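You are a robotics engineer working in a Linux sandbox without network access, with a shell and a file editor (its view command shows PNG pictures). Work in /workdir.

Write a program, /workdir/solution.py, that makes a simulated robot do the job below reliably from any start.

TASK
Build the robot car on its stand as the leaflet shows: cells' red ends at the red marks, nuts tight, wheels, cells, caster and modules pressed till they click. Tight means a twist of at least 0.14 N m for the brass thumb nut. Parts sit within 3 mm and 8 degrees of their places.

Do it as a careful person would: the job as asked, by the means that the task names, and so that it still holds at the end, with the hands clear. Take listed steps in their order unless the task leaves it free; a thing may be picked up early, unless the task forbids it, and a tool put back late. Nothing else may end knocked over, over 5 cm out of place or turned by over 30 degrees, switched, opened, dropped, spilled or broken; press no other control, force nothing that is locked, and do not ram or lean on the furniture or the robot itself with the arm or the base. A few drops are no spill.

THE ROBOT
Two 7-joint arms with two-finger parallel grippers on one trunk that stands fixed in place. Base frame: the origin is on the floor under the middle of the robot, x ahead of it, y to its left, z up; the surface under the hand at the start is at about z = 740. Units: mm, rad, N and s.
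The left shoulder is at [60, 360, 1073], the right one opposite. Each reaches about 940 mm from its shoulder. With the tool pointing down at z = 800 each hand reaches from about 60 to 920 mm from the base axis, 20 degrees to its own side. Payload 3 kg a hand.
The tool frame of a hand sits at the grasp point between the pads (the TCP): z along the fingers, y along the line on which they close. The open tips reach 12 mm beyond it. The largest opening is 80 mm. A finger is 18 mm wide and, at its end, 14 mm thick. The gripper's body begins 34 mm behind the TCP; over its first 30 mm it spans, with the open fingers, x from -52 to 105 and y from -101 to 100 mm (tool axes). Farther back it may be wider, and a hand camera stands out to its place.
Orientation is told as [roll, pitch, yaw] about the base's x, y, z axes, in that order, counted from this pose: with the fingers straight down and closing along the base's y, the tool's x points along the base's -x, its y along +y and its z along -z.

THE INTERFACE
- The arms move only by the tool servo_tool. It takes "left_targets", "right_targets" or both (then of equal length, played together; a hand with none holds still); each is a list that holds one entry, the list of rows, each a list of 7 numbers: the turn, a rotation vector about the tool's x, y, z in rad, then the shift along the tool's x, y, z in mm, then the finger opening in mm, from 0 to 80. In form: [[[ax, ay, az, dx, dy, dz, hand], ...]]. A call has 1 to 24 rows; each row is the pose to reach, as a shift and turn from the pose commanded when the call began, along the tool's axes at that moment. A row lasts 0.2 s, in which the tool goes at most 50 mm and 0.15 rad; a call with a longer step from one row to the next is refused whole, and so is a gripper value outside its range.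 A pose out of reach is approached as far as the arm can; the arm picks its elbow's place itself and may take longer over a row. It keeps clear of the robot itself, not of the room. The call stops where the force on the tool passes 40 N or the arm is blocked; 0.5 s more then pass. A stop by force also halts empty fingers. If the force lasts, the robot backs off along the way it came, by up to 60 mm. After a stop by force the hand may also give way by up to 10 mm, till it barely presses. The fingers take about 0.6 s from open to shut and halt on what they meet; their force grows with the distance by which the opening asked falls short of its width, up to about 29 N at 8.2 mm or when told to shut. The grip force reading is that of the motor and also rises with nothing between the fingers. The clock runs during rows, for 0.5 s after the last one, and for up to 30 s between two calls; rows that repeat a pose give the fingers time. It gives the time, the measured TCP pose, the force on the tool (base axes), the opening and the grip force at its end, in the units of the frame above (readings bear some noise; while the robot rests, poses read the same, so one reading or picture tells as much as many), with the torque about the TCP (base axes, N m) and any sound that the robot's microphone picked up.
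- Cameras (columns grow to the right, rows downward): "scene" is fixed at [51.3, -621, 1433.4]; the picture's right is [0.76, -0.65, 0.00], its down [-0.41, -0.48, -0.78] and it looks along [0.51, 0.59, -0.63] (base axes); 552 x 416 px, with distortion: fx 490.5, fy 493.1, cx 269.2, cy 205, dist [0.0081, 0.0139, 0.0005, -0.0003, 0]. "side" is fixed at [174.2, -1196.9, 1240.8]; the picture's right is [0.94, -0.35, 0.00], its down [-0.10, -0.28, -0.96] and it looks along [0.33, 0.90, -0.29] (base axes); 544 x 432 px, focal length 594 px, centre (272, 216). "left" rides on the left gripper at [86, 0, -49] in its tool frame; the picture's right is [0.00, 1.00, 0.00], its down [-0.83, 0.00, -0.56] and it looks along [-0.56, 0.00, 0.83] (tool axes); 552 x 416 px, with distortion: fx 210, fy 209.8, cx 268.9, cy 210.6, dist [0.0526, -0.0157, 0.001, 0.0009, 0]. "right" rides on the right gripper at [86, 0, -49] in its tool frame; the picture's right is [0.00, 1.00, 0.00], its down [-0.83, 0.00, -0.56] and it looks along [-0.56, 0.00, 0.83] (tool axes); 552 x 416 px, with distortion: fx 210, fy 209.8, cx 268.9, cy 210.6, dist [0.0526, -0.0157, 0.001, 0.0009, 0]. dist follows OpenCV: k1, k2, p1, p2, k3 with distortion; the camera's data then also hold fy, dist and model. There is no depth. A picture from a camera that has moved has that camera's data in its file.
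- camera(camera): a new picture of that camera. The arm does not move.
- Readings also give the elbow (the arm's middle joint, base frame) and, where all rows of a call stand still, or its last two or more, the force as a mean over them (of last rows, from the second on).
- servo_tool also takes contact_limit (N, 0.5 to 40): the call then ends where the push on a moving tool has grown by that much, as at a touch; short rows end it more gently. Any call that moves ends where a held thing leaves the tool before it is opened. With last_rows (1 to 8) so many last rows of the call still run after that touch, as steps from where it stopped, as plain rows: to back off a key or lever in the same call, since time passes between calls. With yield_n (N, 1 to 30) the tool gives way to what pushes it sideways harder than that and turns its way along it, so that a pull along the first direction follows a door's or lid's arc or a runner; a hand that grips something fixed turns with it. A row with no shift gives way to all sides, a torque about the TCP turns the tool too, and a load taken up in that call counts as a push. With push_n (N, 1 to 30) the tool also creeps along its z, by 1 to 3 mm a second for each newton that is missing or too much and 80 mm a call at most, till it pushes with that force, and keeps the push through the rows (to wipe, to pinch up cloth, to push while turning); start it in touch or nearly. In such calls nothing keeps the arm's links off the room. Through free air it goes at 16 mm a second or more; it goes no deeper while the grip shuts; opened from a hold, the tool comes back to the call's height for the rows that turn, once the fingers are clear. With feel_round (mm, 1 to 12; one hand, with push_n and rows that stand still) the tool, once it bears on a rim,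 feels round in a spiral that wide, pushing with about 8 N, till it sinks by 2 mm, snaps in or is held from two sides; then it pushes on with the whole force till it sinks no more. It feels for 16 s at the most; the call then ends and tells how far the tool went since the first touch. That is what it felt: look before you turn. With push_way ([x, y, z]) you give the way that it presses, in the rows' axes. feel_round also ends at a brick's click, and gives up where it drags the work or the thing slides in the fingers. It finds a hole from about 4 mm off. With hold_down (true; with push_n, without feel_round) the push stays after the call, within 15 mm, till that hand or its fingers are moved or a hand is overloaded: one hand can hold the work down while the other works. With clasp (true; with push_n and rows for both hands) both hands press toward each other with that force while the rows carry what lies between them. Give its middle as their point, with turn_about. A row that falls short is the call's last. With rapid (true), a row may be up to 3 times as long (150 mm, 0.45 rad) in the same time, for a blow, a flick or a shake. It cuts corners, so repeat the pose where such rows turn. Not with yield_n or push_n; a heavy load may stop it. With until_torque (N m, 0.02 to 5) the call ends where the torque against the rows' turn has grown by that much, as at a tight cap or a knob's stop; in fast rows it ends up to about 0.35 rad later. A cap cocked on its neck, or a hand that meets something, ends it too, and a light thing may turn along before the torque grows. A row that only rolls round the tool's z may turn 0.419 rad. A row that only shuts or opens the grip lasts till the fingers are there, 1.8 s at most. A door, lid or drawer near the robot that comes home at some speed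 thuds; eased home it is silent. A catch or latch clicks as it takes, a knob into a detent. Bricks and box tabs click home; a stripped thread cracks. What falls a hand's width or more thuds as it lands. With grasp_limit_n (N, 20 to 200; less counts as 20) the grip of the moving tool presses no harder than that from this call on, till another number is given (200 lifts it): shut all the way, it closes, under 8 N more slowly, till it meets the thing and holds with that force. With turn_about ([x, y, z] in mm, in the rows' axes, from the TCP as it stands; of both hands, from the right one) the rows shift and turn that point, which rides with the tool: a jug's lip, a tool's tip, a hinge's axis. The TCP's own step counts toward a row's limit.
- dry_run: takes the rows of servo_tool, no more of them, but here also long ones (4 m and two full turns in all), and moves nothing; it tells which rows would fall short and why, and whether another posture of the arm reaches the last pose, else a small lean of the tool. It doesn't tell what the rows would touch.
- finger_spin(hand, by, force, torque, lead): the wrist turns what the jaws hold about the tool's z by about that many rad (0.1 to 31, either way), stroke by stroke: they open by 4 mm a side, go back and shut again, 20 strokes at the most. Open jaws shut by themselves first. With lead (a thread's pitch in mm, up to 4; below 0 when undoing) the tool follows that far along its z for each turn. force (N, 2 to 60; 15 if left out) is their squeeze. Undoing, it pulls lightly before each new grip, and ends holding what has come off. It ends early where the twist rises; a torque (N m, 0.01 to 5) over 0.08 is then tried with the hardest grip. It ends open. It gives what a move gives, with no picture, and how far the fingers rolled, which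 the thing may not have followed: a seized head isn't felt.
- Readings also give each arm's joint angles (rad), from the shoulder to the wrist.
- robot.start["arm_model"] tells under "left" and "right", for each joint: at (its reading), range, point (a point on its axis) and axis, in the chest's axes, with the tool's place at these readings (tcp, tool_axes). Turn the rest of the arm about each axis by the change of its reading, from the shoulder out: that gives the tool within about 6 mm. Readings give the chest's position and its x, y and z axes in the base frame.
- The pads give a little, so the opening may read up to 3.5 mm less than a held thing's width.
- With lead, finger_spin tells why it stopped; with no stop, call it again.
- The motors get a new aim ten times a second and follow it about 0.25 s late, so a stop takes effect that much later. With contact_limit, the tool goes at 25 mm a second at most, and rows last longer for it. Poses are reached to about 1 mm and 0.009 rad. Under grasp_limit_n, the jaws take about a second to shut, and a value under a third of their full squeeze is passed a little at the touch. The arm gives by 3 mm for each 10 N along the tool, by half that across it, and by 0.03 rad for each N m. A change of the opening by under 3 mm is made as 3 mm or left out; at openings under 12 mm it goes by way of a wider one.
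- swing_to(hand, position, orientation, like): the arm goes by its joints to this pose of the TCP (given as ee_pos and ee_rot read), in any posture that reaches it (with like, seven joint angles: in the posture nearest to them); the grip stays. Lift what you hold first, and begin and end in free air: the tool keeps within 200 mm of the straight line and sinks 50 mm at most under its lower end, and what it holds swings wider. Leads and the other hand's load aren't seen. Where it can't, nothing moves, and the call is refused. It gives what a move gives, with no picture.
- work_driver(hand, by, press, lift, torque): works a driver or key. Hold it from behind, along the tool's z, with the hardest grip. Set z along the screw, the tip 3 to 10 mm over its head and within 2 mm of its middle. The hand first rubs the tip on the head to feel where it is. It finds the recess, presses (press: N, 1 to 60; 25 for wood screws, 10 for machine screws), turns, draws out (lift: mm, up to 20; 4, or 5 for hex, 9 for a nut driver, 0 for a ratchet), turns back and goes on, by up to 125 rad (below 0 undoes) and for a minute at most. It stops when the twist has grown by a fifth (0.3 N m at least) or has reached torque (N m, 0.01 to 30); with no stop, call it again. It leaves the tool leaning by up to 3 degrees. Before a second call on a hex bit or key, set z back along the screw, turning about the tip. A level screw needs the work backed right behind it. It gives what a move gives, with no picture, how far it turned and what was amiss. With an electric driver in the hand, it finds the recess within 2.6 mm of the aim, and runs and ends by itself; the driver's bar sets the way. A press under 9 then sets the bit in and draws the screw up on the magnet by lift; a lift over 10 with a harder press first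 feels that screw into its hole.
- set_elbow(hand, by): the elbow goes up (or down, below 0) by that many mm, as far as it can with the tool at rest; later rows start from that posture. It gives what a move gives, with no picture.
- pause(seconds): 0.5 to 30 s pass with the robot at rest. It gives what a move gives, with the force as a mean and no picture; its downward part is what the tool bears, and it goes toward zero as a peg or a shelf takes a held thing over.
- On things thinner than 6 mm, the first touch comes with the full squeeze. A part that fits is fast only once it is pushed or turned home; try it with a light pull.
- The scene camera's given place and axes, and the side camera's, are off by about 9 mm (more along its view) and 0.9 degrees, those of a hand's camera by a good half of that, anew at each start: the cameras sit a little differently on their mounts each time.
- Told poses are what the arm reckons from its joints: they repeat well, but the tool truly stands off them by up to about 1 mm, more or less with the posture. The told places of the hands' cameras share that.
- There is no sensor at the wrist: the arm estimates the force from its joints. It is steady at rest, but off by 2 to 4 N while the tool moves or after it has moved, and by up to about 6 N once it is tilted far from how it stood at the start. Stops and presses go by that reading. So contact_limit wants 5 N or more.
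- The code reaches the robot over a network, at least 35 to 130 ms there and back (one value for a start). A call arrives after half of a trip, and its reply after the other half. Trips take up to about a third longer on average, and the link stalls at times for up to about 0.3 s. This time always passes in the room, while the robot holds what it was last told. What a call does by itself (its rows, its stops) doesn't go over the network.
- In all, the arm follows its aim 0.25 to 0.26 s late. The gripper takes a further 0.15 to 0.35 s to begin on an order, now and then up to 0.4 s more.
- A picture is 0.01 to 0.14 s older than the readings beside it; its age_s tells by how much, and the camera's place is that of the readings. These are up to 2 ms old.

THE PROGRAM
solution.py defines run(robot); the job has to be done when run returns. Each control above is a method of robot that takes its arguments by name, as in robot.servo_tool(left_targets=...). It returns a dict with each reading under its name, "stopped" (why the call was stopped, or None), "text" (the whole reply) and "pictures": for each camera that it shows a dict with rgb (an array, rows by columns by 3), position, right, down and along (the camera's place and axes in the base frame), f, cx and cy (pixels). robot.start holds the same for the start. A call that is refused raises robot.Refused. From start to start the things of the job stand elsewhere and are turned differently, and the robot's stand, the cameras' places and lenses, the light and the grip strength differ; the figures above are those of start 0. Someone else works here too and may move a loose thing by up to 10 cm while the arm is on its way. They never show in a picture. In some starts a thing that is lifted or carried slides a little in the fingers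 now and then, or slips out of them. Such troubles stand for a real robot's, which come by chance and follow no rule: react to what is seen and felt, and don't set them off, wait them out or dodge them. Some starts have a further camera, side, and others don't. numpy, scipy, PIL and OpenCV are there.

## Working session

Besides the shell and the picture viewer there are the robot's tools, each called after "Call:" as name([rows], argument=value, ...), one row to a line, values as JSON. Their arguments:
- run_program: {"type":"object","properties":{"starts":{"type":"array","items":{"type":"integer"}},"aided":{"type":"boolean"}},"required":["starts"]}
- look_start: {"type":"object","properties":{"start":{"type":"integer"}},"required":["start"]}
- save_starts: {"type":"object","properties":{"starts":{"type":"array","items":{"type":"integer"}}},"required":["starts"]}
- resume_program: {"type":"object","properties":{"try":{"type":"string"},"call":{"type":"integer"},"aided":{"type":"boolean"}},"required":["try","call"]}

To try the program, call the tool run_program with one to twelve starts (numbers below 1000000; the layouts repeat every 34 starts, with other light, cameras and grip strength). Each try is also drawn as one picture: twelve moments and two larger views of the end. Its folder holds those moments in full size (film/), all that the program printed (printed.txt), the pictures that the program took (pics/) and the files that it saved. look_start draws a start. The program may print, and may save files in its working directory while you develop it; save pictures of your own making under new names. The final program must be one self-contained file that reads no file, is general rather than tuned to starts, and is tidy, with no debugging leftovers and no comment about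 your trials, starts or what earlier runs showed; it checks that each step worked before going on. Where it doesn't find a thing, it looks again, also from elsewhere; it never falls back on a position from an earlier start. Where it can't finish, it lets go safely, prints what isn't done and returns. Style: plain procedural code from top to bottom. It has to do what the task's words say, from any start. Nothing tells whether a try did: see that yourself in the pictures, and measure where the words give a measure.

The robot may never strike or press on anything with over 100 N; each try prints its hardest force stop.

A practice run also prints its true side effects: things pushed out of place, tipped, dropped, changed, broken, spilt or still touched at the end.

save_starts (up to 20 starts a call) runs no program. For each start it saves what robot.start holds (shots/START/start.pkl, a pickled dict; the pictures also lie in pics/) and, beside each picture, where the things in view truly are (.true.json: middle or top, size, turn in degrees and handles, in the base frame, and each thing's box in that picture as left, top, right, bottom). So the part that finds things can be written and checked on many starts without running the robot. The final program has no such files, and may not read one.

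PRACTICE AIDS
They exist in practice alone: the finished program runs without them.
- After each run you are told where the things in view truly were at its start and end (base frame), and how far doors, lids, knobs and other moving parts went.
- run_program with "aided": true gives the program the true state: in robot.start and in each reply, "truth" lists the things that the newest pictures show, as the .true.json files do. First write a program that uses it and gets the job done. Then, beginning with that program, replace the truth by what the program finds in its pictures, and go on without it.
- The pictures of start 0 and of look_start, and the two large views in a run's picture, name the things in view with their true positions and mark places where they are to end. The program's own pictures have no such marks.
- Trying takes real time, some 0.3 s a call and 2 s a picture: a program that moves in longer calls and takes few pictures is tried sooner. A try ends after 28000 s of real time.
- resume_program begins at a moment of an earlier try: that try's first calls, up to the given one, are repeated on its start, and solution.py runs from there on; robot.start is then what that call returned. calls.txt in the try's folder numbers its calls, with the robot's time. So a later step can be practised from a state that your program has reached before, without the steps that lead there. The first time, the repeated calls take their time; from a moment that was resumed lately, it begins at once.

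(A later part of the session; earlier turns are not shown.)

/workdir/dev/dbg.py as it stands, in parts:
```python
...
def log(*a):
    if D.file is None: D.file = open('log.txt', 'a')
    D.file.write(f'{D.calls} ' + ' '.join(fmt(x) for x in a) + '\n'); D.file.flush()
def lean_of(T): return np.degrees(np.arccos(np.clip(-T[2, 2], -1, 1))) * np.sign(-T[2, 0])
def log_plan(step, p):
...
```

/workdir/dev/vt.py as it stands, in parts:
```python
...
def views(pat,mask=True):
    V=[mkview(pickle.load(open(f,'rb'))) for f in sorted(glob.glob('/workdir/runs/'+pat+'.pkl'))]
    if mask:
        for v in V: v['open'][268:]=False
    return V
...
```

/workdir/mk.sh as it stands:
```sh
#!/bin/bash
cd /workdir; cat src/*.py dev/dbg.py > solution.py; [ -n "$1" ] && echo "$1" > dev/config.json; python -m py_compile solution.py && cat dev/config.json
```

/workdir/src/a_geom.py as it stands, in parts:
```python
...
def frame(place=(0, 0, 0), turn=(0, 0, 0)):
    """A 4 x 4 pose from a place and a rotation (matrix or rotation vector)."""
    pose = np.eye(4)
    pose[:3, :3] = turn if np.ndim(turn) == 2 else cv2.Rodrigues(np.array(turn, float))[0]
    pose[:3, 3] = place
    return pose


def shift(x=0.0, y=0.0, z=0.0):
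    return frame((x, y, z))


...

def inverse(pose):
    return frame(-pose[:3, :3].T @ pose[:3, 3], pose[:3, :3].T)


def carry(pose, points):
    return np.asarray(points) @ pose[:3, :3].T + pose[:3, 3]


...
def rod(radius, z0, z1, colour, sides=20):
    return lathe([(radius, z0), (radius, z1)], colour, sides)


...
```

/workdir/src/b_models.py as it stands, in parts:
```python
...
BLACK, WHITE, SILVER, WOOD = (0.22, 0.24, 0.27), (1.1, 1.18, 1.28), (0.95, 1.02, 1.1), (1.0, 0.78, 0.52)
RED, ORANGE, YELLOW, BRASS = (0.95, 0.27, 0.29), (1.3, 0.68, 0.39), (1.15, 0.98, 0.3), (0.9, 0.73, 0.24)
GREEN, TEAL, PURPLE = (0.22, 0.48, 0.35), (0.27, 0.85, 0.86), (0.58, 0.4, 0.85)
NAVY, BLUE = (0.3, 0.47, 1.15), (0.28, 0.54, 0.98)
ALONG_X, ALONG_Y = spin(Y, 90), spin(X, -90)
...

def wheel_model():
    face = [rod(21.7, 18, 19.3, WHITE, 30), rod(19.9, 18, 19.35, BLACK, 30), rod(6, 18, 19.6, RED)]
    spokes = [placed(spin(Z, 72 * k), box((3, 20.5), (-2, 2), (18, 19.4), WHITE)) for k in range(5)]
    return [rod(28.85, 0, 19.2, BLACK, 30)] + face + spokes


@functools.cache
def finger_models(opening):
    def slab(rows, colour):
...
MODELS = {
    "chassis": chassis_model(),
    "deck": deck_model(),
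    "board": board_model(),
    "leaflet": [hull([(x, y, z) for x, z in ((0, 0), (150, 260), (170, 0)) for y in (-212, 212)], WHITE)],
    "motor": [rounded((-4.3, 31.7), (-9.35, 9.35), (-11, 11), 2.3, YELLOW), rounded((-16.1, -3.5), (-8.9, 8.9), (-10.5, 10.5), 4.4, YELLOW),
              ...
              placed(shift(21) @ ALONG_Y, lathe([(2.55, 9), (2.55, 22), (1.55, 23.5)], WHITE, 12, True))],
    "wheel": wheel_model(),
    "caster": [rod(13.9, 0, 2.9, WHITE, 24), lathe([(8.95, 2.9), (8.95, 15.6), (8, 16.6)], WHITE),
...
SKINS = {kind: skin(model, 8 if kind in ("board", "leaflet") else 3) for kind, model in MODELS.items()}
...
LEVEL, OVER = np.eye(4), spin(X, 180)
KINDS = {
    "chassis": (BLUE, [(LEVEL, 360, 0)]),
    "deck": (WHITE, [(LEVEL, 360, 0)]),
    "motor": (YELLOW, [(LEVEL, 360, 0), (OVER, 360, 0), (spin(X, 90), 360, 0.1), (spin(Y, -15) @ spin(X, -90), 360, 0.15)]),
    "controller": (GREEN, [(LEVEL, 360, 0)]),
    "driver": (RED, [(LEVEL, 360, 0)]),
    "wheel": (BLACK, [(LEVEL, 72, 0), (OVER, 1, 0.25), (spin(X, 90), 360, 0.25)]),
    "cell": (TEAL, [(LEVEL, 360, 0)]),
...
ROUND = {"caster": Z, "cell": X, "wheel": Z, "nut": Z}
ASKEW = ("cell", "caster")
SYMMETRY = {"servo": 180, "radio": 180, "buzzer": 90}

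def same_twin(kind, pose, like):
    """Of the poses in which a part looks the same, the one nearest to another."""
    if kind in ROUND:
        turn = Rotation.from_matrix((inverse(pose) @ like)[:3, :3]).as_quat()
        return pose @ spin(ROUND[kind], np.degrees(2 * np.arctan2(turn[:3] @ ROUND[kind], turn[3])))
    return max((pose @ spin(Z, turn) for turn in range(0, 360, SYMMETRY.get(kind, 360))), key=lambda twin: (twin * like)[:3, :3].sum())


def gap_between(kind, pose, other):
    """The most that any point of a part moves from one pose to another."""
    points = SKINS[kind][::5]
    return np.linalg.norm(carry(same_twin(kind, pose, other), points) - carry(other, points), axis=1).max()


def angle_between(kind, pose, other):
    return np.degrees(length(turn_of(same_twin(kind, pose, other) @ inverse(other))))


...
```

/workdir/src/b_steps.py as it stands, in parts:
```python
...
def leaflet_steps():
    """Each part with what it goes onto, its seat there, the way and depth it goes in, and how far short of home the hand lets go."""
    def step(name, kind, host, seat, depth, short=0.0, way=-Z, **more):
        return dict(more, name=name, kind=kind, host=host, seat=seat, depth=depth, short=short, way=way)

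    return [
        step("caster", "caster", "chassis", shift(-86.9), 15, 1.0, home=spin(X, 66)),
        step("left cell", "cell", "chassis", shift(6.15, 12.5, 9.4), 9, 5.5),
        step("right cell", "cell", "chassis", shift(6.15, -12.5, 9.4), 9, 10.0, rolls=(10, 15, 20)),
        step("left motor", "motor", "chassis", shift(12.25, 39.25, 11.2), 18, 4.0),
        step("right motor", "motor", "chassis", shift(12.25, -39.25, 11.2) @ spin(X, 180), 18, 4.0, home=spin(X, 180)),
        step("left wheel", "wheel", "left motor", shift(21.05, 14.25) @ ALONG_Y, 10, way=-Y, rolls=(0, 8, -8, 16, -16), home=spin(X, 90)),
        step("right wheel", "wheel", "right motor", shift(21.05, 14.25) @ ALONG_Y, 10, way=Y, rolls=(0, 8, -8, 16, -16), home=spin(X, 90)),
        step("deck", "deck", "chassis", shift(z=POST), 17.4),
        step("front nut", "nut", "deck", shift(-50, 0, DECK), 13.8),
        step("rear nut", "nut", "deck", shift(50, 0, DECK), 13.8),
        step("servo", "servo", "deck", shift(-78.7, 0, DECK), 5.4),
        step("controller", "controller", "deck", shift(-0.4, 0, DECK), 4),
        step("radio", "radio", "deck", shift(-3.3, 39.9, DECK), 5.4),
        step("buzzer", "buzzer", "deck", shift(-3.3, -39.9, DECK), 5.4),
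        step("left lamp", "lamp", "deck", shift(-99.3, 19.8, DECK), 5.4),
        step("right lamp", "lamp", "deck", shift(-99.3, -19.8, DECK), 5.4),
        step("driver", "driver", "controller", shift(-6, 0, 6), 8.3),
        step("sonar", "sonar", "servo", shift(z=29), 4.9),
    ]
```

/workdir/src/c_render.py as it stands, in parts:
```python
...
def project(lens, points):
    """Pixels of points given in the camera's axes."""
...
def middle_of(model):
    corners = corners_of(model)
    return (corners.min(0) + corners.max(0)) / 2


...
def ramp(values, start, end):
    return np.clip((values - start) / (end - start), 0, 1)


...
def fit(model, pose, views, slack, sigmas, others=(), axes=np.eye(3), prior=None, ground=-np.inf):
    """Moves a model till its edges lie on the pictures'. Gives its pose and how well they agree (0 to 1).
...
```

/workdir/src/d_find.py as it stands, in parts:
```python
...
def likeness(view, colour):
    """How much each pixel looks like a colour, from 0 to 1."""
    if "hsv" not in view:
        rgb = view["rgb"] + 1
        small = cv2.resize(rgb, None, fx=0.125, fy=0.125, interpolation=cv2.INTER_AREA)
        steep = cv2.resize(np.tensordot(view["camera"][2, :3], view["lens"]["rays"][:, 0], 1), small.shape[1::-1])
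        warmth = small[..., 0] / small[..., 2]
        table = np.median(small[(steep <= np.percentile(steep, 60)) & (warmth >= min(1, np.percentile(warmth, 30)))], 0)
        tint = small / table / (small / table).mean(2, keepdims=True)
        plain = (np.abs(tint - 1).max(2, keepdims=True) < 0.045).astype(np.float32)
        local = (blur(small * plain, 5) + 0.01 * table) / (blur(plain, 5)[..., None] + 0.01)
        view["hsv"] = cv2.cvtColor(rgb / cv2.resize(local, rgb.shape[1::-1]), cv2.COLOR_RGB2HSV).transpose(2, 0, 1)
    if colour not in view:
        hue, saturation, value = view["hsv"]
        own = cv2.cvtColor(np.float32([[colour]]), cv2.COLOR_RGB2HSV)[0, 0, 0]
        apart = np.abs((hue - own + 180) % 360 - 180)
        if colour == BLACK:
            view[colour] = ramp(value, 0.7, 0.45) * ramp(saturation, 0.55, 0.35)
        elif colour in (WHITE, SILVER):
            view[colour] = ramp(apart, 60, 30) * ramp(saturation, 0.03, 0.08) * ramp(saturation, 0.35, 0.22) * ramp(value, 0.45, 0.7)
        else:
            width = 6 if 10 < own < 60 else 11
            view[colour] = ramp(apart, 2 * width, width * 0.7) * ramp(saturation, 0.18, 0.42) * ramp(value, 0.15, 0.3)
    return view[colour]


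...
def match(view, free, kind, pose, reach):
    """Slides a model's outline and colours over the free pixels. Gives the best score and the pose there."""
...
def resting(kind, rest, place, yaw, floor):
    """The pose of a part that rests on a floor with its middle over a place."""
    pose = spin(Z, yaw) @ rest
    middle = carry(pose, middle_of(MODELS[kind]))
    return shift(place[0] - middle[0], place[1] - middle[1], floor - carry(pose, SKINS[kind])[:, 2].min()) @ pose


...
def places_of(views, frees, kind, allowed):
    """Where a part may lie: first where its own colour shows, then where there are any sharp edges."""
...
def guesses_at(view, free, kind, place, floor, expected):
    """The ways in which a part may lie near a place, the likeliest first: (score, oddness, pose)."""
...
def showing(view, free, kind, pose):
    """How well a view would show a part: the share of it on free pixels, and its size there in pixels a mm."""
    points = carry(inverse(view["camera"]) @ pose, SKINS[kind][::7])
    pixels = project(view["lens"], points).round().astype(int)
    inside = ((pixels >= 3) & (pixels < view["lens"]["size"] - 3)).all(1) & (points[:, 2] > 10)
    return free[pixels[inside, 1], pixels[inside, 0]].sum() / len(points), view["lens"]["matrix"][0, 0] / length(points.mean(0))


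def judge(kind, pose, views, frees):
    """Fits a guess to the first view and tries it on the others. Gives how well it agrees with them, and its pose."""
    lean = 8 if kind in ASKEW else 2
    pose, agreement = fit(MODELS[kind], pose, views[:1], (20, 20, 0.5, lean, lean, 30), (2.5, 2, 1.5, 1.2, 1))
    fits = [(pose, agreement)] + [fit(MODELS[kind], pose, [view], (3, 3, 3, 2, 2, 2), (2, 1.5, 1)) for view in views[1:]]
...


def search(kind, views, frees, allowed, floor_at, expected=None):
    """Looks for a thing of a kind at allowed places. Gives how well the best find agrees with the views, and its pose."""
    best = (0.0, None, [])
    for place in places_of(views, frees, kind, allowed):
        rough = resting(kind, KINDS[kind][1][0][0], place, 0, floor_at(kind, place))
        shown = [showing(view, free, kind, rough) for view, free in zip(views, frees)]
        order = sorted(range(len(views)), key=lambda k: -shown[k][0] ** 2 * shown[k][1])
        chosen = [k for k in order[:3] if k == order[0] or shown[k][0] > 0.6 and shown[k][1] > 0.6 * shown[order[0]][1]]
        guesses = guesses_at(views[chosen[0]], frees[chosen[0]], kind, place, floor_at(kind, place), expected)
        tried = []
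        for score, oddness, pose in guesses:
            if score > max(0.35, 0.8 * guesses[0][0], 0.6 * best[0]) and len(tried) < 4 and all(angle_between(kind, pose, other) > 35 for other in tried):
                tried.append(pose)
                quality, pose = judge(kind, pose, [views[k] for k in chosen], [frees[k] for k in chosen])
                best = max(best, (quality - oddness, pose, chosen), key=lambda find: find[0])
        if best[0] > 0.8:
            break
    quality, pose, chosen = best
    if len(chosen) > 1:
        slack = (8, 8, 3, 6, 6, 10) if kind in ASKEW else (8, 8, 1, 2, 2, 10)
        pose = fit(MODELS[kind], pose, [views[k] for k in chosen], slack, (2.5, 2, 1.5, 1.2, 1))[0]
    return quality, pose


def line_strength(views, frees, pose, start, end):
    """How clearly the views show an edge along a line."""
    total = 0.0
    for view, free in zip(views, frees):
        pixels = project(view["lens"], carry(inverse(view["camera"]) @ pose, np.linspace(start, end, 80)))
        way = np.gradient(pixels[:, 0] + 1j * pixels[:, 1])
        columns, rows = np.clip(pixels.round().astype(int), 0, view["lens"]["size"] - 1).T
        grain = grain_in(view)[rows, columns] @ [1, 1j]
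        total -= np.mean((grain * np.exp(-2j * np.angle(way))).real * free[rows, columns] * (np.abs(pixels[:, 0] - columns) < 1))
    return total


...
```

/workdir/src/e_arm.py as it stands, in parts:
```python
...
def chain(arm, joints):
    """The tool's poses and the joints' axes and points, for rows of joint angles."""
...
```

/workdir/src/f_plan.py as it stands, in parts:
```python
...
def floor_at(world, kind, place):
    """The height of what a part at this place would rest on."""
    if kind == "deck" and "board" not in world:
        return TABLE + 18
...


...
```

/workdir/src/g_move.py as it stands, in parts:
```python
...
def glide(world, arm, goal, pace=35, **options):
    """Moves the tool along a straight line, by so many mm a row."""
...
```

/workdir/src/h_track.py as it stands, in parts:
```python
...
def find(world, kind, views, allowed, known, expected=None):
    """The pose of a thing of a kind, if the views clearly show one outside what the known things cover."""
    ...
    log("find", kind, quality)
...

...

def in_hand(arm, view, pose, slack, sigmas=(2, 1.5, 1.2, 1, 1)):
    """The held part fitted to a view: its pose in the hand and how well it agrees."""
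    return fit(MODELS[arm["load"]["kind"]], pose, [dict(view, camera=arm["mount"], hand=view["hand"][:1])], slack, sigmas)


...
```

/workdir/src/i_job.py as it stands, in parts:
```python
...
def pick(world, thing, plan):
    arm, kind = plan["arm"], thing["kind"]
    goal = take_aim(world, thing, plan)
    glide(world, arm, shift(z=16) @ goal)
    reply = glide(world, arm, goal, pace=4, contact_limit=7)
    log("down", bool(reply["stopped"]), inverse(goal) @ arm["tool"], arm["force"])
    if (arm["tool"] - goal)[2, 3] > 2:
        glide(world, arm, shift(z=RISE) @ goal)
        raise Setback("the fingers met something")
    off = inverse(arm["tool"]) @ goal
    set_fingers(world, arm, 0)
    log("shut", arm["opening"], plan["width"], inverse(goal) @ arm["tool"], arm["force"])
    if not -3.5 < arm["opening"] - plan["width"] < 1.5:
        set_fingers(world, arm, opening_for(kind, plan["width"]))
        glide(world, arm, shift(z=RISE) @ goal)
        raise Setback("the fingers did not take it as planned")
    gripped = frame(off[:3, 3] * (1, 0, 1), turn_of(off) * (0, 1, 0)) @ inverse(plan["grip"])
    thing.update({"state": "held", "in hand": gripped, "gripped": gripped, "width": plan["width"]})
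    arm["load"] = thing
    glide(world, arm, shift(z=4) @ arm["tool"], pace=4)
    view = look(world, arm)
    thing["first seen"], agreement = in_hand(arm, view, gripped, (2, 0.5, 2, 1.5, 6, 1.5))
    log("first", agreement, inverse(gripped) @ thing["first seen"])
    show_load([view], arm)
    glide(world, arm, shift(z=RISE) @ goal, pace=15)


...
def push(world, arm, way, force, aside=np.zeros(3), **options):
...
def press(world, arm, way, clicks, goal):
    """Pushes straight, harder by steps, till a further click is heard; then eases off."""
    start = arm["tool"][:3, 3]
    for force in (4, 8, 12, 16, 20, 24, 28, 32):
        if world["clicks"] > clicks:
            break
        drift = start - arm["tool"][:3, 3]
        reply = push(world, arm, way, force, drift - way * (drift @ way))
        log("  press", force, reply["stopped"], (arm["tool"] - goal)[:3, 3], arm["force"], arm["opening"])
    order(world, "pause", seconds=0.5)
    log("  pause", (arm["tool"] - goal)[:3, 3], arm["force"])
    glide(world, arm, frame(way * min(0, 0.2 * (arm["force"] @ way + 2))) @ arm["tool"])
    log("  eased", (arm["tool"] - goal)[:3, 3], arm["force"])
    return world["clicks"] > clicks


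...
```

View /workdir/v/s.png

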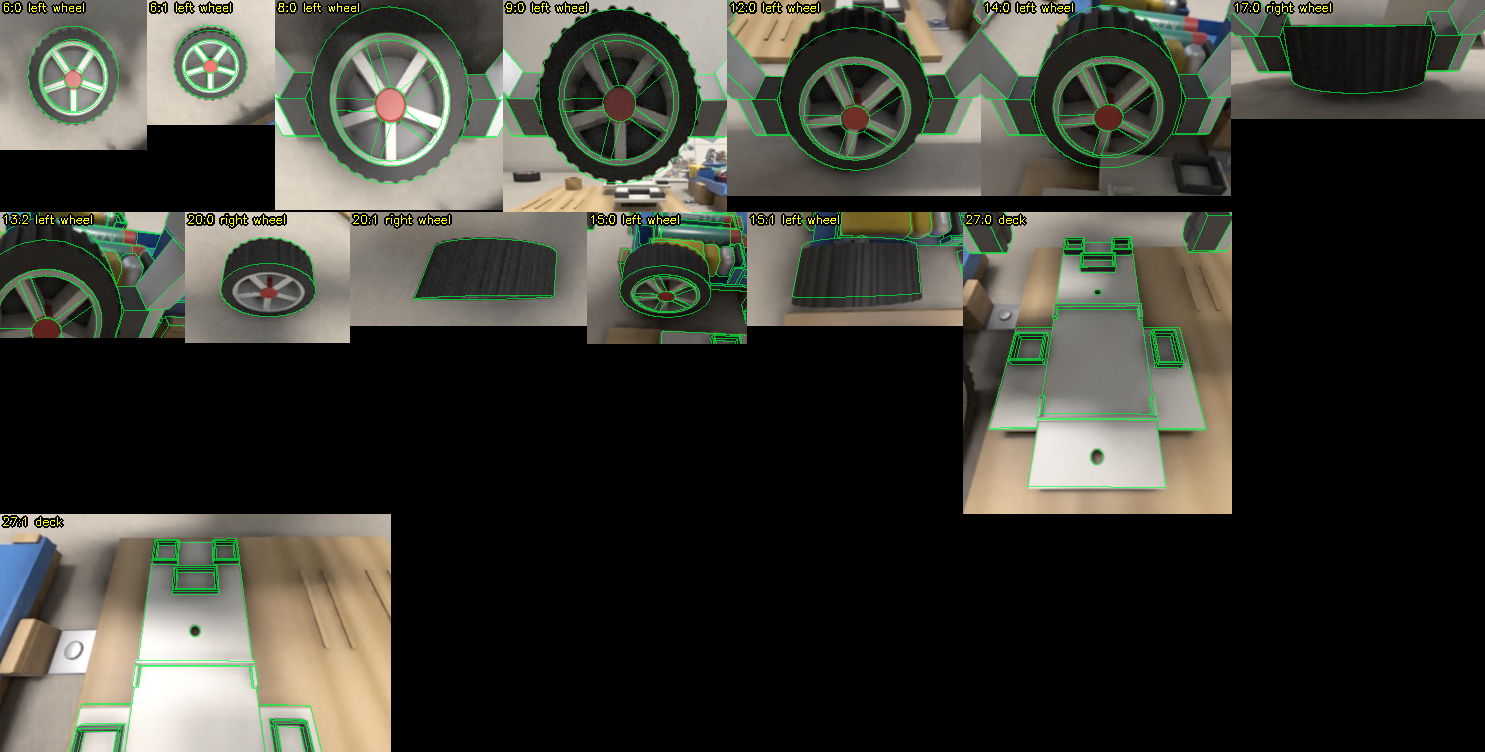

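```bash
cd /workdir; export OMP_NUM_THREADS=1 OPENBLAS_NUM_THREADS=1
python - <<'E'
s=open('src/b_models.py').read()
a=s.index('def wheel_model');b=s.index('@functools.cache\ndef finger_models')
s=s[:a]+s[b:]
s=s.replace('"wheel": wheel_model(),','"wheel": [rod(28.85, 0, 19.2, BLACK, 30), rod(21.7, 18, 19.3, WHITE, 30), rod(19.9, 18, 19.35, GREY, 30), rod(5.7, 18, 19.6, RED)],')
s=s.replace('NAVY, BLUE = (0.3, 0.47, 1.15), (0.28, 0.54, 0.98)','NAVY, BLUE, GREY = (0.3, 0.47, 1.15), (0.28, 0.54, 0.98), (0.6, 0.6, 0.6)')
s=s.replace('"wheel": (BLACK, [(LEVEL, 72, 0)','"wheel": (BLACK, [(LEVEL, 1, 0)')
s=s.replace('ASKEW = ("cell", "caster")','ASKEW = ("cell", "caster")\nUNMISTAKABLE = ("deck", "wheel", "controller")')
open('src/b_models.py','w').write(s)
s=open('src/b_steps.py').read()
s=s.replace('shift(21.05, 14.25) @ ALONG_Y, 10','shift(21, 15) @ ALONG_Y, 9')
open('src/b_steps.py','w').write(s)
s=open('src/d_find.py').read()
s=s.replace('''        elif colour in (WHITE, SILVER):''','''        elif colour == GREY:
            view[colour] = ramp(saturation, 0.4, 0.25)
        elif colour in (WHITE, SILVER):''')
a=s.index('def search(');b=s.index('def line_strength')
s=s[:a]+'''def best_views(kind, pose, views, frees):
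    """Up to three views that show a part well, the best one first, and their free pixels."""
    shown = [showing(view, free, kind, pose) for view, free in zip(views, frees)]
    order = sorted(range(len(views)), key=lambda k: -shown[k][0] ** 2 * shown[k][1])
    chosen = [k for k in order[:3] if k == order[0] or shown[k][0] > 0.6 and shown[k][1] > 0.6 * shown[order[0]][1]]
    return [views[k] for k in chosen], [frees[k] for k in chosen]


def search(kind, views, frees, allowed, floor_at, expected=None):
    """Looks for a thing of a kind, first as it is expected, then at all allowed places.

    Gives how well the best find agrees with the views, and its pose.
    """
    best, places = (0.0, None, []), places_of(views, frees, kind, allowed)
    if expected is not None:
        chosen, free = best_views(kind, expected, views, frees)
        quality, pose = judge(kind, match(chosen[0], free[0], kind, expected, 12)[1], chosen, free)
        best, places = (quality + 0.02, pose, chosen), itertools.chain([carry(expected, middle_of(MODELS[kind]))], places)
    for place in () if kind in UNMISTAKABLE and best[0] > 0.6 else places:
        floor = floor_at(kind, place)
        chosen, free = best_views(kind, resting(kind, KINDS[kind][1][0][0], place, 0, floor), views, frees)
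        guesses, tried = guesses_at(chosen[0], free[0], kind, place, floor, expected), []
        for score, oddness, pose in guesses:
            if score > max(0.35, 0.8 * guesses[0][0], 0.6 * best[0]) and len(tried) < 4 and all(angle_between(kind, pose, other) > 35 for other in tried):
                tried.append(pose)
                quality, pose = judge(kind, pose, chosen, free)
                best = max(best, (quality - oddness, pose, chosen), key=lambda find: find[0])
        if best[0] > 0.8:
            break
    quality, pose, chosen = best
    if len(chosen) > 1:
        pose = fit(MODELS[kind], pose, chosen, (8, 8, 3, 6, 6, 10) if kind in ASKEW else (8, 8, 1, 2, 2, 10), (2.5, 2, 1.5, 1.2, 1))[0]
    return quality, pose


'''+s[b:]
open('src/d_find.py','w').write(s)
s=open('src/h_track.py').read()
a=s.index('def in_hand(')
s=s[:a]+'''def in_hand(arm, view, pose, slack=(2, 0.7, 2, 0.7, 6, 0.7), sigmas=(2.5, 2, 1.5, 1.2, 1, 1)):
    """The held part fitted to a view: its pose in the hand and how well it agrees."""
    kind = arm["load"]["kind"]
    seen, agreement = fit(MODELS[kind], pose, [dict(view, camera=arm["mount"], hand=view["hand"][:1])], slack, sigmas)
    return same_twin(kind, seen, pose), agreement


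def locate_load(arm, view):
    """Measures how the held part sits in the hand. Gives how far it has slid since it was gripped.

    One camera tells distance poorly, but with the same error each time, so slides are told against a picture taken at the grip.
    """
    load = arm["load"]
    seen, agreement = in_hand(arm, view, load["first seen"])
    then, now = (project(view["lens"], carry(inverse(arm["mount"]) @ pose, SKINS[load["kind"]][::5])) for pose in (load["first seen"], seen))
    pixels = np.linalg.norm(now - then, axis=1).mean()
    start = seen @ inverse(load["first seen"]) @ load["gripped"] if pixels > 2 else load["gripped"]
    load["in hand"], tight = in_hand(arm, view, start, (0.15, 0.7, 0.5, 0.7, 1.5, 0.7), (1.2, 1, 1))
    log("load", agreement, "px", pixels, rel(load["kind"], seen, load["first seen"]), "tight", tight, rel(load["kind"], load["in hand"], load["gripped"]))
    return gap_between(load["kind"], start, load["gripped"])
'''
open('src/h_track.py','w').write(s)
s=open('src/i_job.py').read()
s=s.replace('in_hand(arm, view, gripped, (2, 0.5, 2, 1.5, 6, 1.5))','in_hand(arm, view, gripped)').replace('log("first", agreement, inverse(gripped) @ thing["first seen"])','log("first", agreement, rel(kind, thing["first seen"], gripped))')
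s=s.replace('''    order(world, "pause", seconds=0.5)
    log("  pause", (arm["tool"] - goal)[:3, 3], arm["force"])
    glide(world, arm, frame(way * min(0, 0.2 * (arm["force"] @ way + 2))) @ arm["tool"])
''','''    push(world, arm, way, 1)
''')
open('src/i_job.py','w').write(s)
s=open('dev/dbg.py').read()
s=s.replace("def lean_of(","def rel(kind, a, b): m = middle_of(MODELS[kind]); return frame(carry(a, m) - carry(b, m), (a @ inverse(b))[:3, :3])\ndef lean_of(")
open('dev/dbg.py','w').write(s)
E
./mk.sh '{"until":"radio","resume":["011_start6","014_start6"],"skip":[]}'; cd dev; python t20.py 0 3 14 | cut -c1-200
```

```text
{"until":"radio","resume":["011_start6","014_start6"],"skip":[]}
0 caster 10 | low: caster 0.51 T=26
3 caster 7 | low: caster 0.58 T=18
14 motor 7, cell 5, MISSING caster | low: motor 0.66 caster 0.50 T=31
```

Call:
resume_program(try="014_start6", call=436)

```text
start 6: the program ran to its end; ended at 1261 s after 231 calls; force stops 0; side effects: car controller is still touched; picture: runs/015_start6/film.png
truly, at the start (base frame, mm): gear motor middle [524.0, 342.0, 751.0], turned -15.0 degrees; gear motor middle [618.0, -169.0, 751.0], turned 33.0 degrees; upper deck middle [647.0, 124.0, 762.0], turned -90.0 degrees; lithium cell middle [417.0, 243.0, 749.0], turned -150.0 degrees; lithium cell middle [632.0, 234.0, 756.0], turned -25.0 degrees; ball caster middle [709.0, 234.0, 765.0], turned -90.0 degrees; car wheel middle [847.0, 378.0, 750.0], turned 8.0 degrees; car wheel middle [713.0, -135.0, 750.0], turned -14.0 degrees; brass thumb nut middle [776.0, -204.0, 747.0], turned 115.0 degrees; brass thumb nut middle [787.0, -259.0, 747.0], turned 77.0 degrees; car controller middle [715.0, -375.0, 747.0], turned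 -83.0 degrees; steering servo middle [442.0, -8.0, 747.0], turned 11.0 degrees; headlamp middle [636.0, -382.0, 746.0], turned -103.0 degrees; headlamp middle [739.0, -281.0, 746.0], turned 66.0 degrees; car buzzer middle [875.0, -316.0, 747.0], turned 170.0 degrees; radio module middle [929.0, -310.0, 744.0], turned 59.0 degrees
truly, at the end (base frame, mm): gear motor middle [689.0, 26.0, 778.0], turned 0.0 degrees; gear motor middle [688.0, -67.0, 778.0], turned 0.0 degrees; upper deck middle [653.0, -20.0, 794.0], turned -90.0 degrees; lithium cell middle [683.0, -33.0, 776.0], turned -90.0 degrees; lithium cell middle [683.0, -8.0, 776.0], turned -90.0 degrees; ball caster middle [589.0, -20.0, 767.0], turned -176.0 degrees; car wheel middle [709.0, -85.0, 777.0], turned 1.0 degrees; car wheel middle [710.0, 44.0, 777.0], turned -1.0 degrees; brass thumb nut middle [626.0, -20.0, 801.0], turned 8.0 degrees; brass thumb nut middle [726.0, -21.0, 801.0], turned -11.0 degrees; car controller middle [673.0, -21.0, 803.0], turned -89.0 degrees; steering servo middle [592.0, -25.0, 816.0], turned 88.0 degrees; headlamp middle [636.0, -382.0, 746.0], turned -103.0 degrees; headlamp middle [739.0, -281.0, 746.0], turned 66.0 degrees; car buzzer middle [875.0, -316.0, 747.0], turned 170.0 degrees; radio module middle [929.0, -310.0, 744.0], turned 59.0 degrees
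```

```bash
cd /workdir; cut -c1-330 runs/015_start6/log.txt | grep -v " show "
```

```text
0 resumed /workdir/runs/014_start6/world_0436.pk 0.00
436 === deck t=659 cpu=0 real=347
436 PLAN fit left lean 0>0 w 58 cost 11 (670.3 124.0 758.0) (675.3 -18.3 788.5)
445 find deck 0.89
445 found 0.80 [0.4 0.2 -0.7 | -0.1 0.6 0.1]
447 there 0.82
447 hover 0.75 [-0.1 0.0 0.3 | -0.0 -0.3 0.1]
449 down False [0.3 0.3 -0.2 | -0.1 0.1 0.1] (-1.5 -0.5 -0.4)
450 shut 57.40 58 [0.2 0.2 -0.0 | -0.2 0.0 -0.1] (-1.3 -0.6 -0.4)
452 first 0.44 [0.5 -0.2 -0.2 | 0.1 -0.3 -0.0]
457 load 0.32 px 0.83 [-0.0 -0.0 0.4 | -0.6 -0.3 -0.0] tight 0.66 [0.1 -0.1 -0.2 | 0.2 -0.1 -0.0]
460 host 0.72 [-0.2 -1.6 2.6 | -0.0 0.0 0.4]
462 load 0.35 px 1.09 [0.1 -0.3 0.3 | -0.9 -0.1 -0.2] tight 0.69 [0.1 -0.1 -0.2 | 0.2 -0.0 -0.1]
462 host 0.65 [0.1 -0.0 0.5 | -0.1 -1.2 -0.9]
464 aim [0.1 -0.2 -0.4 | 0.3 0.0 -0.2] (1.5 -0.3 -3.0)
465 in False (0.3 -0.7 0.1) (0.0 0.8 -2.4)
473 check False 0.78 [-0.2 -0.1 -0.2 | -0.1 0.5 -0.2]
473 === front nut t=716 cpu=12 real=421
473 PLAN fit right lean 0>-0 w 21.3 cost 2 (775.1 -204.6 740.0) (624.6 -21.0 793.2)
482 find nut 0.96
482 found 0.82 [0.1 -0.7 -0.5 | 0.2 -0.0 -0.0]
484 there 1.18
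484 hover 0.73 [0.1 0.2 -0.1 | 0.4 0.1 -0.0]
486 down False [-0.3 0.9 0.6 | 0.0 0.1 0.1] (-0.9 0.2 -1.8)
487 shut 19.90 21.30 [-0.4 0.1 0.8 | 0.1 0.1 -0.2] (-1.6 0.9 -1.4)
489 first 0.81 [-0.2 0.0 -0.2 | -0.1 -0.7 -0.0]
494 load 0.73 px 0.34 [-0.1 0.1 0.2 | -0.1 1.0 -0.0] tight 0.72 [-0.0 0.1 -0.2 | -0.1 0.4 -0.0]
497 host 0.77 [0.4 -0.2 -1.7 | -0.2 1.2 -0.3]
499 load 0.60 px 0.33 [0.1 -0.0 0.0 | -0.1 1.2 -0.0] tight 0.60 [-0.0 0.0 -0.2 | -0.0 0.4 -0.0]
499 host 0.60 [-0.1 -0.1 0.2 | 0.7 -0.0 -0.1]
502 aim [0.8 0.3 -0.4 | -0.0 -0.5 -0.3] (-1.3 -0.8 -2.9)
503 in True (0.5 0.1 5.7) (-1.5 0.3 -1.1)
504 spin None s rolled: 20.001
strokes: 7 (0.6 -0.2 2.8)
505 spin None s rolled: 16.232
strokes: 6 (1.2 -0.8 1.1)
513 check False 0.63 [-0.5 1.1 -0.5 | 1.8 -1.6 -0.0]
513 === rear nut t=900 cpu=16 real=689
513 PLAN fit right lean 0>0 w 21.3 cost 2 (786.7 -259.4 740.0) (726.8 -20.2 793.4)
520 find nut 0.97
520 found 0.76 [0.6 -0.4 -0.8 | 0.3 -0.1 -0.0]
522 there 1.17
522 hover 0.67 [0.0 0.1 -0.1 | 0.4 0.0 -0.0]
524 down False [-0.0 0.2 -0.3 | 0.1 0.1 -0.0] (-0.1 0.6 -1.2)
525 shut 19.90 21.30 [0.2 -0.1 -0.0 | -0.3 -0.2 -0.0] (-0.6 0.0 -1.3)
527 first 0.79 [-1.0 -0.1 -0.8 | 0.2 0.1 0.0]
532 load 0.66 px 0.24 [-0.8 0.0 0.5 | 0.2 -0.0 0.0] tight 0.64 [-0.1 -0.2 -1.4 | 0.3 0.8 0.0]
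535 host 0.81 [0.6 -0.2 -0.0 | -0.1 -0.3 -0.0]
537 load 0.63 px 0.14 [-0.6 0.0 0.5 | -0.0 -0.1 -0.0] tight 0.56 [-0.1 -0.1 -1.2 | 0.1 0.6 0.0]
537 host 0.79 [-0.7 -0.0 -0.9 | 0.1 0.1 0.0]
538 aim [-0.4 0.0 0.2 | -0.0 -0.3 -0.0] (-1.8 0.7 -1.0)
539 in True (0.0 0.6 5.7) (-0.2 0.5 -1.6)
540 spin None s rolled: 20.001
strokes: 7 (-0.6 -0.8 3.3)
541 spin None s rolled: 16.057
strokes: 6 (-2.0 -1.1 1.5)
549 check False 0.63 [-0.1 0.1 0.3 | 2.4 -1.0 -0.0]
549 === servo t=1075 cpu=19 real=1000
549 PLAN set left lean 32>-53 w 31 cost 4 (438.5 7.8 746.0) (430.0 0.0 740.0)
558 find servo 0.96
558 found 0.82 [-0.1 -0.5 -0.7 | -1.4 0.7 -0.4]
560 there 1.08
560 hover 0.83 [0.0 0.0 -0.0 | 0.0 0.1 -0.0]
562 down False [0.1 0.0 -0.5 | -0.2 -0.2 -0.1] (0.8 -0.7 -1.8)
563 shut 30.10 31 [0.2 0.1 -0.4 | -0.2 -0.2 -0.1] (1.2 -0.9 -4.2)
565 first 0.70 [4.6 -0.5 1.8 | -0.4 15.3 0.1]
570 load 0.74 px 1.75 [2.2 -0.2 -0.6 | -0.8 2.7 0.0] tight 0.75 [-0.1 -0.2 -0.1 | -0.9 0.6 0.6]
572 set False (-0.5 0.1 -0.0) (0.5 -1.1 -1.8)
576 find servo 0.84
576 rests [-0.2 -0.2 0.0 | -0.0 -0.0 -0.1]
576 PLAN fit left lean -0>0 w 31 cost 2 (429.7 -0.1 740.0) (594.9 -21.6 793.8)
584 find servo 0.88
584 found 0.81 [0.2 0.3 -0.4 | 0.1 -0.4 -0.1]
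586 there 1.05
586 hover 0.81 [0.0 -0.2 0.1 | -0.1 -0.2 0.2]
588 down False [-0.4 0.6 -0.2 | 0.0 0.1 0.0] (1.1 -0.3 -1.5)
589 shut 29.70 31 [-0.7 0.4 -0.3 | 0.0 0.1 0.0] (0.8 -0.2 -1.3)
591 first 0.92 [0.0 -0.1 0.4 | -0.1 0.2 -0.1]
595 load 0.80 px 1.11 [1.4 -0.1 -1.3 | -0.4 -2.7 -0.8] tight 0.83 [0.0 -0.1 -0.0 | 0.1 -1.5 -0.1]
598 host 0.67 [-0.6 0.7 -2.1 | 0.0 1.0 0.5]
600 load 0.85 px 0.37 [0.3 0.0 -0.3 | -0.2 0.7 -0.4] tight 0.86 [0.0 -0.1 0.4 | -0.1 0.8 -0.2]
600 host 0.37 [-0.5 -0.5 -3.2 | 0.0 3.2 -0.1]
601 aim [0.1 -0.2 0.0 | 0.2 0.3 -0.0] (0.2 -0.2 -2.1)
602 in True (0.3 -0.2 2.3) (0.2 0.3 -0.2)
603   press 4 None (0.4 -0.4 2.2) (-1.3 1.6 4.1) 29.70
604   press 8 None (0.6 -0.4 2.1) (-1.1 1.5 8.7) 29.70
605   press 12 None (0.8 -0.6 2.1) (-2.5 2.6 12.6) 29.70
606   press 16 None (0.9 -0.5 1.6) (-1.4 2.4 15.5) 29.70
607   press 20 None (1.0 -0.4 1.5) (-1.1 2.8 20.6) 29.70
608   press 24 None (1.2 -0.5 1.3) (-2.4 3.7 24.6) 29.70
609   press 28 None (0.9 -0.6 -0.1) (-2.9 4.3 29.3) 29.70
609 REFUSED servo_tool 32 is not a number from 1 to 30
609 setback the robot refused: 32 is not a number from 1 to 30
609 PLAN fit left lean -1>0 w 31 cost 2 (429.6 0.1 739.8) (574.9 -29.7 794.8)
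617 find servo 0.10
617 setback it is not where it was
620 find servo 0.46
623 find servo 0.46
623 setback it can't be found
626 find servo 0.40
629 find servo 0.51
629 no plan
629 === controller t=1202 cpu=43 real=1193
629 PLAN fit right lean 0>-0 w 52.6 cost 4 (714.3 -375.6 740.0) (674.5 -21.4 789.3)
638 find controller 0.94
638 found 0.82 [0.5 0.1 -0.1 | -0.1 -0.0 0.2]
640 there 1.04
640 hover 0.81 [-0.0 0.1 0.3 | 0.3 0.1 -0.0]
642 down False [0.5 0.4 0.2 | 0.1 -0.1 0.2] (-1.5 1.0 -0.7)
643 shut 51.80 52.60 [-0.3 0.3 0.4 | -0.0 0.2 0.2] (-2.1 0.7 -1.3)
645 first 0.65 [-0.4 0.0 0.2 | 0.2 -0.2 -0.2]
649 load 0.66 px 0.31 [-0.0 -0.1 0.0 | -0.1 0.3 -0.2] tight 0.67 [-0.0 -0.1 -0.1 | 0.0 0.3 -0.4]
652 host 0.17 [1.4 -0.2 1.6 | 0.1 -0.0 0.3]
654 load 0.63 px 0.46 [-0.4 -0.2 0.3 | 0.2 -0.0 -0.0] tight 0.68 [-0.0 -0.1 -0.0 | 0.4 -0.1 -0.1]
654 host 0.19 [-0.0 2.9 -0.4 | -0.0 -0.1 1.0]
657 aim [0.9 -0.6 -1.2 | -0.3 -0.1 -0.0] (-2.7 -0.2 -1.8)
658 in False (0.2 0.1 -0.6) (-1.4 -0.4 -0.6)
659   press 4 None (0.1 -0.1 -13.3) (-1.0 -0.8 -2.1) 51.80
660   press 8 None (1.1 0.4 -18.5) (-2.4 -2.5 7.1) 51.80
661   press 12 None (1.1 0.4 -18.6) (0.0 -2.3 11.0) 51.80
662   press 16 None (1.1 0.4 -18.6) (-0.3 -1.6 15.9) 51.80
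663   press 20 None (0.9 0.4 -18.6) (1.6 -0.8 19.4) 51.80
664   press 24 None (0.9 0.5 -18.7) (-0.9 -2.2 24.9) 51.80
665   press 28 None (0.8 0.5 -18.7) (0.7 -1.5 27.2) 51.80
665 REFUSED servo_tool 32 is not a number from 1 to 30
665 setback the robot refused: 32 is not a number from 1 to 30
665 no plan
665 === radio t=1261 cpu=49 real=1289
665 END t=1261 cpu=49 real=1289
```

```bash
cd /workdir/dev; export OMP_NUM_THREADS=1 OPENBLAS_NUM_THREADS=1; grep finger_spin ../runs/015_start6/texts.txt | sed 's/left_ee_pos.*right_ee_pos/ /; s/right_joint.*chest axes//' | cut -c1-520; grep -n "show" ../runs/015_start6/log.txt | tr '\n' ' '; python sv.py 015_start6 21 3 -z 1 -m 10
```

```text
504 finger_spin real=101.8 pics=[] {'hand': 'right', 'by': 20, 'force': 15, 'torque': 0.2, 'lead': 2} 't: 829.0\n : [625.7, -21.2, 813.5]\nright_ee_rot: [-0.002, 0.023, -1.164]\nright_force: [-2.0, 1.1, -1.2]\nright_mean force: [-1.99, 1.01, -0.76]\nright_moment: [-0.21, -0.13, -0.15]\nright_finger_gap: 31.8\nright_gripper_force: 0.0\n: [[1.0, 0.0, 0.0], [0.0, 1.0, 0.0], [0.0, 0.0, 1.0]]\nfingers rolled: 20.001\nstrokes: 7'
505 finger_spin real=97.3 pics=[] {'hand': 'right', 'by': 20, 'force': 15, 'torque': 0.2, 'lead': 2} 't: 890.1\n : [626.3, -21.8, 811.8]\nright_ee_rot: [-0.002, 0.018, -1.696]\nright_force: [-1.2, 0.7, -0.2]\nright_mean force: [-1.31, 0.87, -0.23]\nright_moment: [-0.19, -0.17, 0.02]\nright_finger_gap: 31.8\nright_gripper_force: 0.2\n: [[1.0, 0.0, 0.0], [0.0, 1.0, 0.0], [0.0, 0.0, 1.0]]\nfingers rolled: 16.232\nstrokes: 6'
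540 finger_spin real=135.6 pics=[] {'hand': 'right', 'by': 20, 'force': 15, 'torque': 0.2, 'lead': 2} 't: 1001.8\n : [726.5, -21.3, 814.0]\nright_ee_rot: [-0.005, 0.014, -1.157]\nright_force: [-0.7, 0.2, -1.2]\nright_mean force: [-0.64, 0.12, -1.2]\nright_moment: [0.03, -0.09, -0.03]\nright_finger_gap: 31.8\nright_gripper_force: 0.0\n: [[1.0, 0.0, 0.0], [0.0, 1.0, 0.0], [0.0, 0.0, 1.0]]\nfingers rolled: 20.001\nstrokes: 7'
541 finger_spin real=121.9 pics=[] {'hand': 'right', 'by': 20, 'force': 15, 'torque': 0.2, 'lead': 2} 't: 1065.5\n : [725.1, -21.6, 812.2]\nright_ee_rot: [0.003, 0.016, -1.516]\nright_force: [-0.4, -0.3, -0.5]\nright_mean force: [0.09, -0.08, -0.56]\nright_moment: [0.0, -0.15, -0.06]\nright_finger_gap: 31.8\nright_gripper_force: 0.1\n: [[1.0, 0.0, 0.0], [0.0, 1.0, 0.0], [0.0, 0.0, 1.0]]\nfingers rolled: 16.057\nstrokes: 6'
8:447 show 1 12:452 show 2 17:464 show 3 18:464 show 4 22:473 show 5 29:484 show 6 33:489 show 7 38:502 show 8 39:502 show 9 47:513 show 10 54:522 show 11 58:527 show 12 63:538 show 13 64:538 show 14 72:549 show 15 79:560 show 16 83:565 show 17 85:570 show 18 89:576 show 19 95:586 show 20 99:591 show 21 104:601 show 22 105:601 show 23 119:617 show 24 133:640 show 25 137:645 show 26 142:657 show 27 143:657 show 28 
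```

View /workdir/v/s.png

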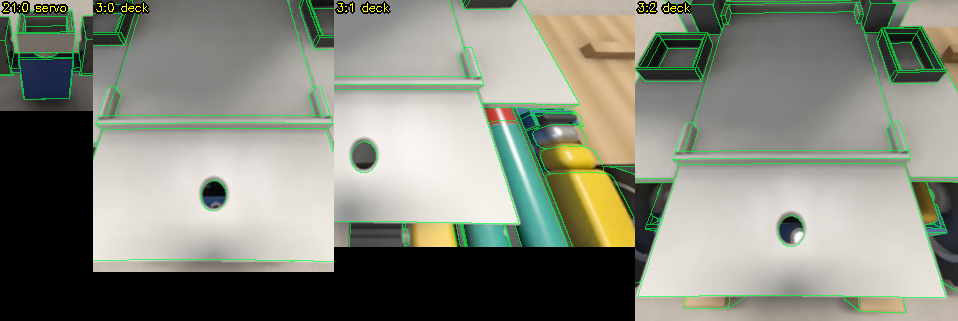

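```bash
cd /workdir/dev; export OMP_NUM_THREADS=1 OPENBLAS_NUM_THREADS=1; python sv.py 015_start6 22 15 13:2 -z 1 -m 10; grep finger_spin ../runs/015_start6/texts.txt | sed -n 2p | cut -c1-1500
```

```text
505 finger_spin real=97.3 pics=[] {'hand': 'right', 'by': 20, 'force': 15, 'torque': 0.2, 'lead': 2} 't: 890.1\nleft_ee_pos: [330.1, 329.9, 1079.8]\nleft_ee_rot: [0.002, -0.005, 0.004]\nleft_force: [-1.2, -2.3, -3.9]\nleft_mean force: [-1.15, -2.25, -3.84]\nleft_moment: [0.19, -0.16, -0.11]\nleft_finger_gap: 80.1\nleft_gripper_force: 0.0\nleft_joint angles: [0.161, -0.948, -0.044, 2.826, -0.04, 1.258, 0.152]\nleft_elbow: [-145.0, 397.0, 1323.9]\nright_ee_pos: [626.3, -21.8, 811.8]\nright_ee_rot: [-0.002, 0.018, -1.696]\nright_force: [-1.2, 0.7, -0.2]\nright_mean force: [-1.31, 0.87, -0.23]\nright_moment: [-0.19, -0.17, 0.02]\nright_finger_gap: 31.8\nright_gripper_force: 0.2\nright_joint angles: [0.798, 0.714, -0.283, 1.766, 0.311, 0.696, 2.039]\nright_elbow: [263.0, -185.1, 1260.0]\nchest position: [-0.1, -0.1, 1073.1]\nchest axes: [[1.0, 0.0, 0.0], [0.0, 1.0, 0.0], [0.0, 0.0, 1.0]]\nfingers rolled: 16.232\nstrokes: 6'
```

View /workdir/v/s.png

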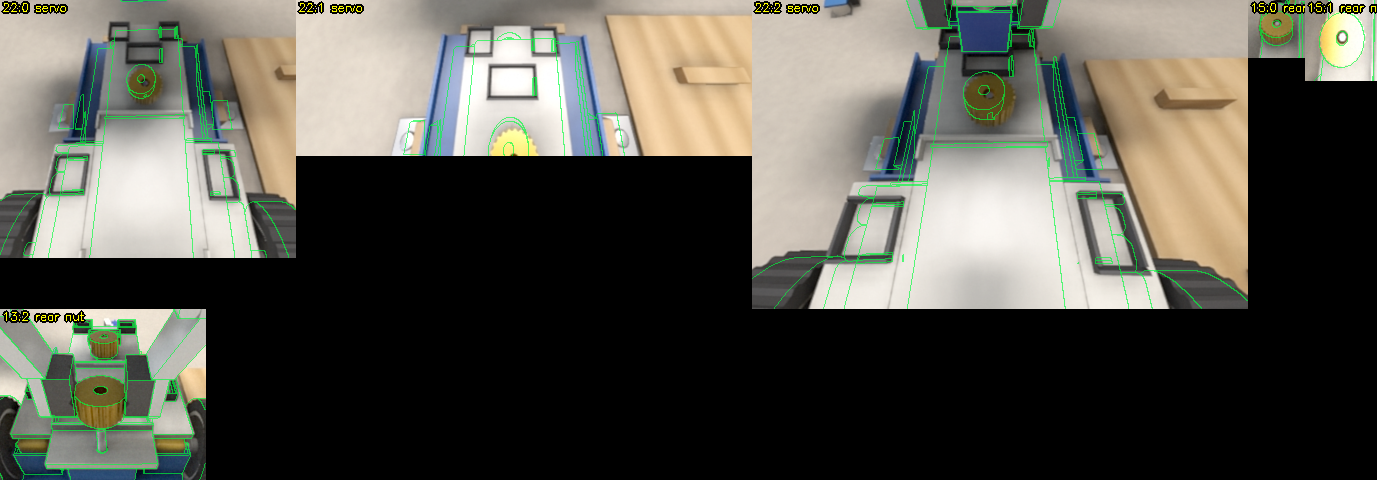

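```bash
cd /workdir; sed -n '500,506p' runs/015_start6/calls.txt | cut -c1-200
python - <<'E'
s=open('src/a_geom.py').read()
s=s.replace('''def inverse(pose):
    return frame(-pose[:3, :3].T @ pose[:3, 3], pose[:3, :3].T)
''','''def inverse(pose):
    return np.linalg.inv(pose)
''')
open('src/a_geom.py','w').write(s)
E
cat > solution.py <<'E'
def run(robot):
    def p(tag, r):
        print(tag, r['t'], r['right_ee_pos'], r['right_ee_rot'], r['right_force'], r['right_moment'], r['right_finger_gap'], 'STOP', r['stopped'], [k for k in r if 'left' not in k and 'right' not in k and 'chest' not in k], repr(r['text'].split('chest axes')[1][50:]))
    p('start', robot.start)
    for k in range(2):
        p('spin', robot.finger_spin(hand='right', by=12, force=15, torque=0.2, lead=0.8))
    p('shut', robot.servo_tool(right_targets=[[[0,0,0,0,0,0,0]]*3]))
    for k in range(2):
        p('turn', robot.servo_tool(right_targets=[[[0,0,0.02*i,0,0,0,0] for i in range(1,21)]], until_torque=0.15))
    p('open', robot.servo_tool(right_targets=[[[0,0,0,0,0,0,32]]*3]))
E
```

```text
500 758.8 s servo_tool
501 759.9 s servo_tool
502 760.9 s servo_tool
503 763.6 s servo_tool
504 829.0 s finger_spin
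505 890.1 s finger_spin
506 891.7 s servo_tool
```

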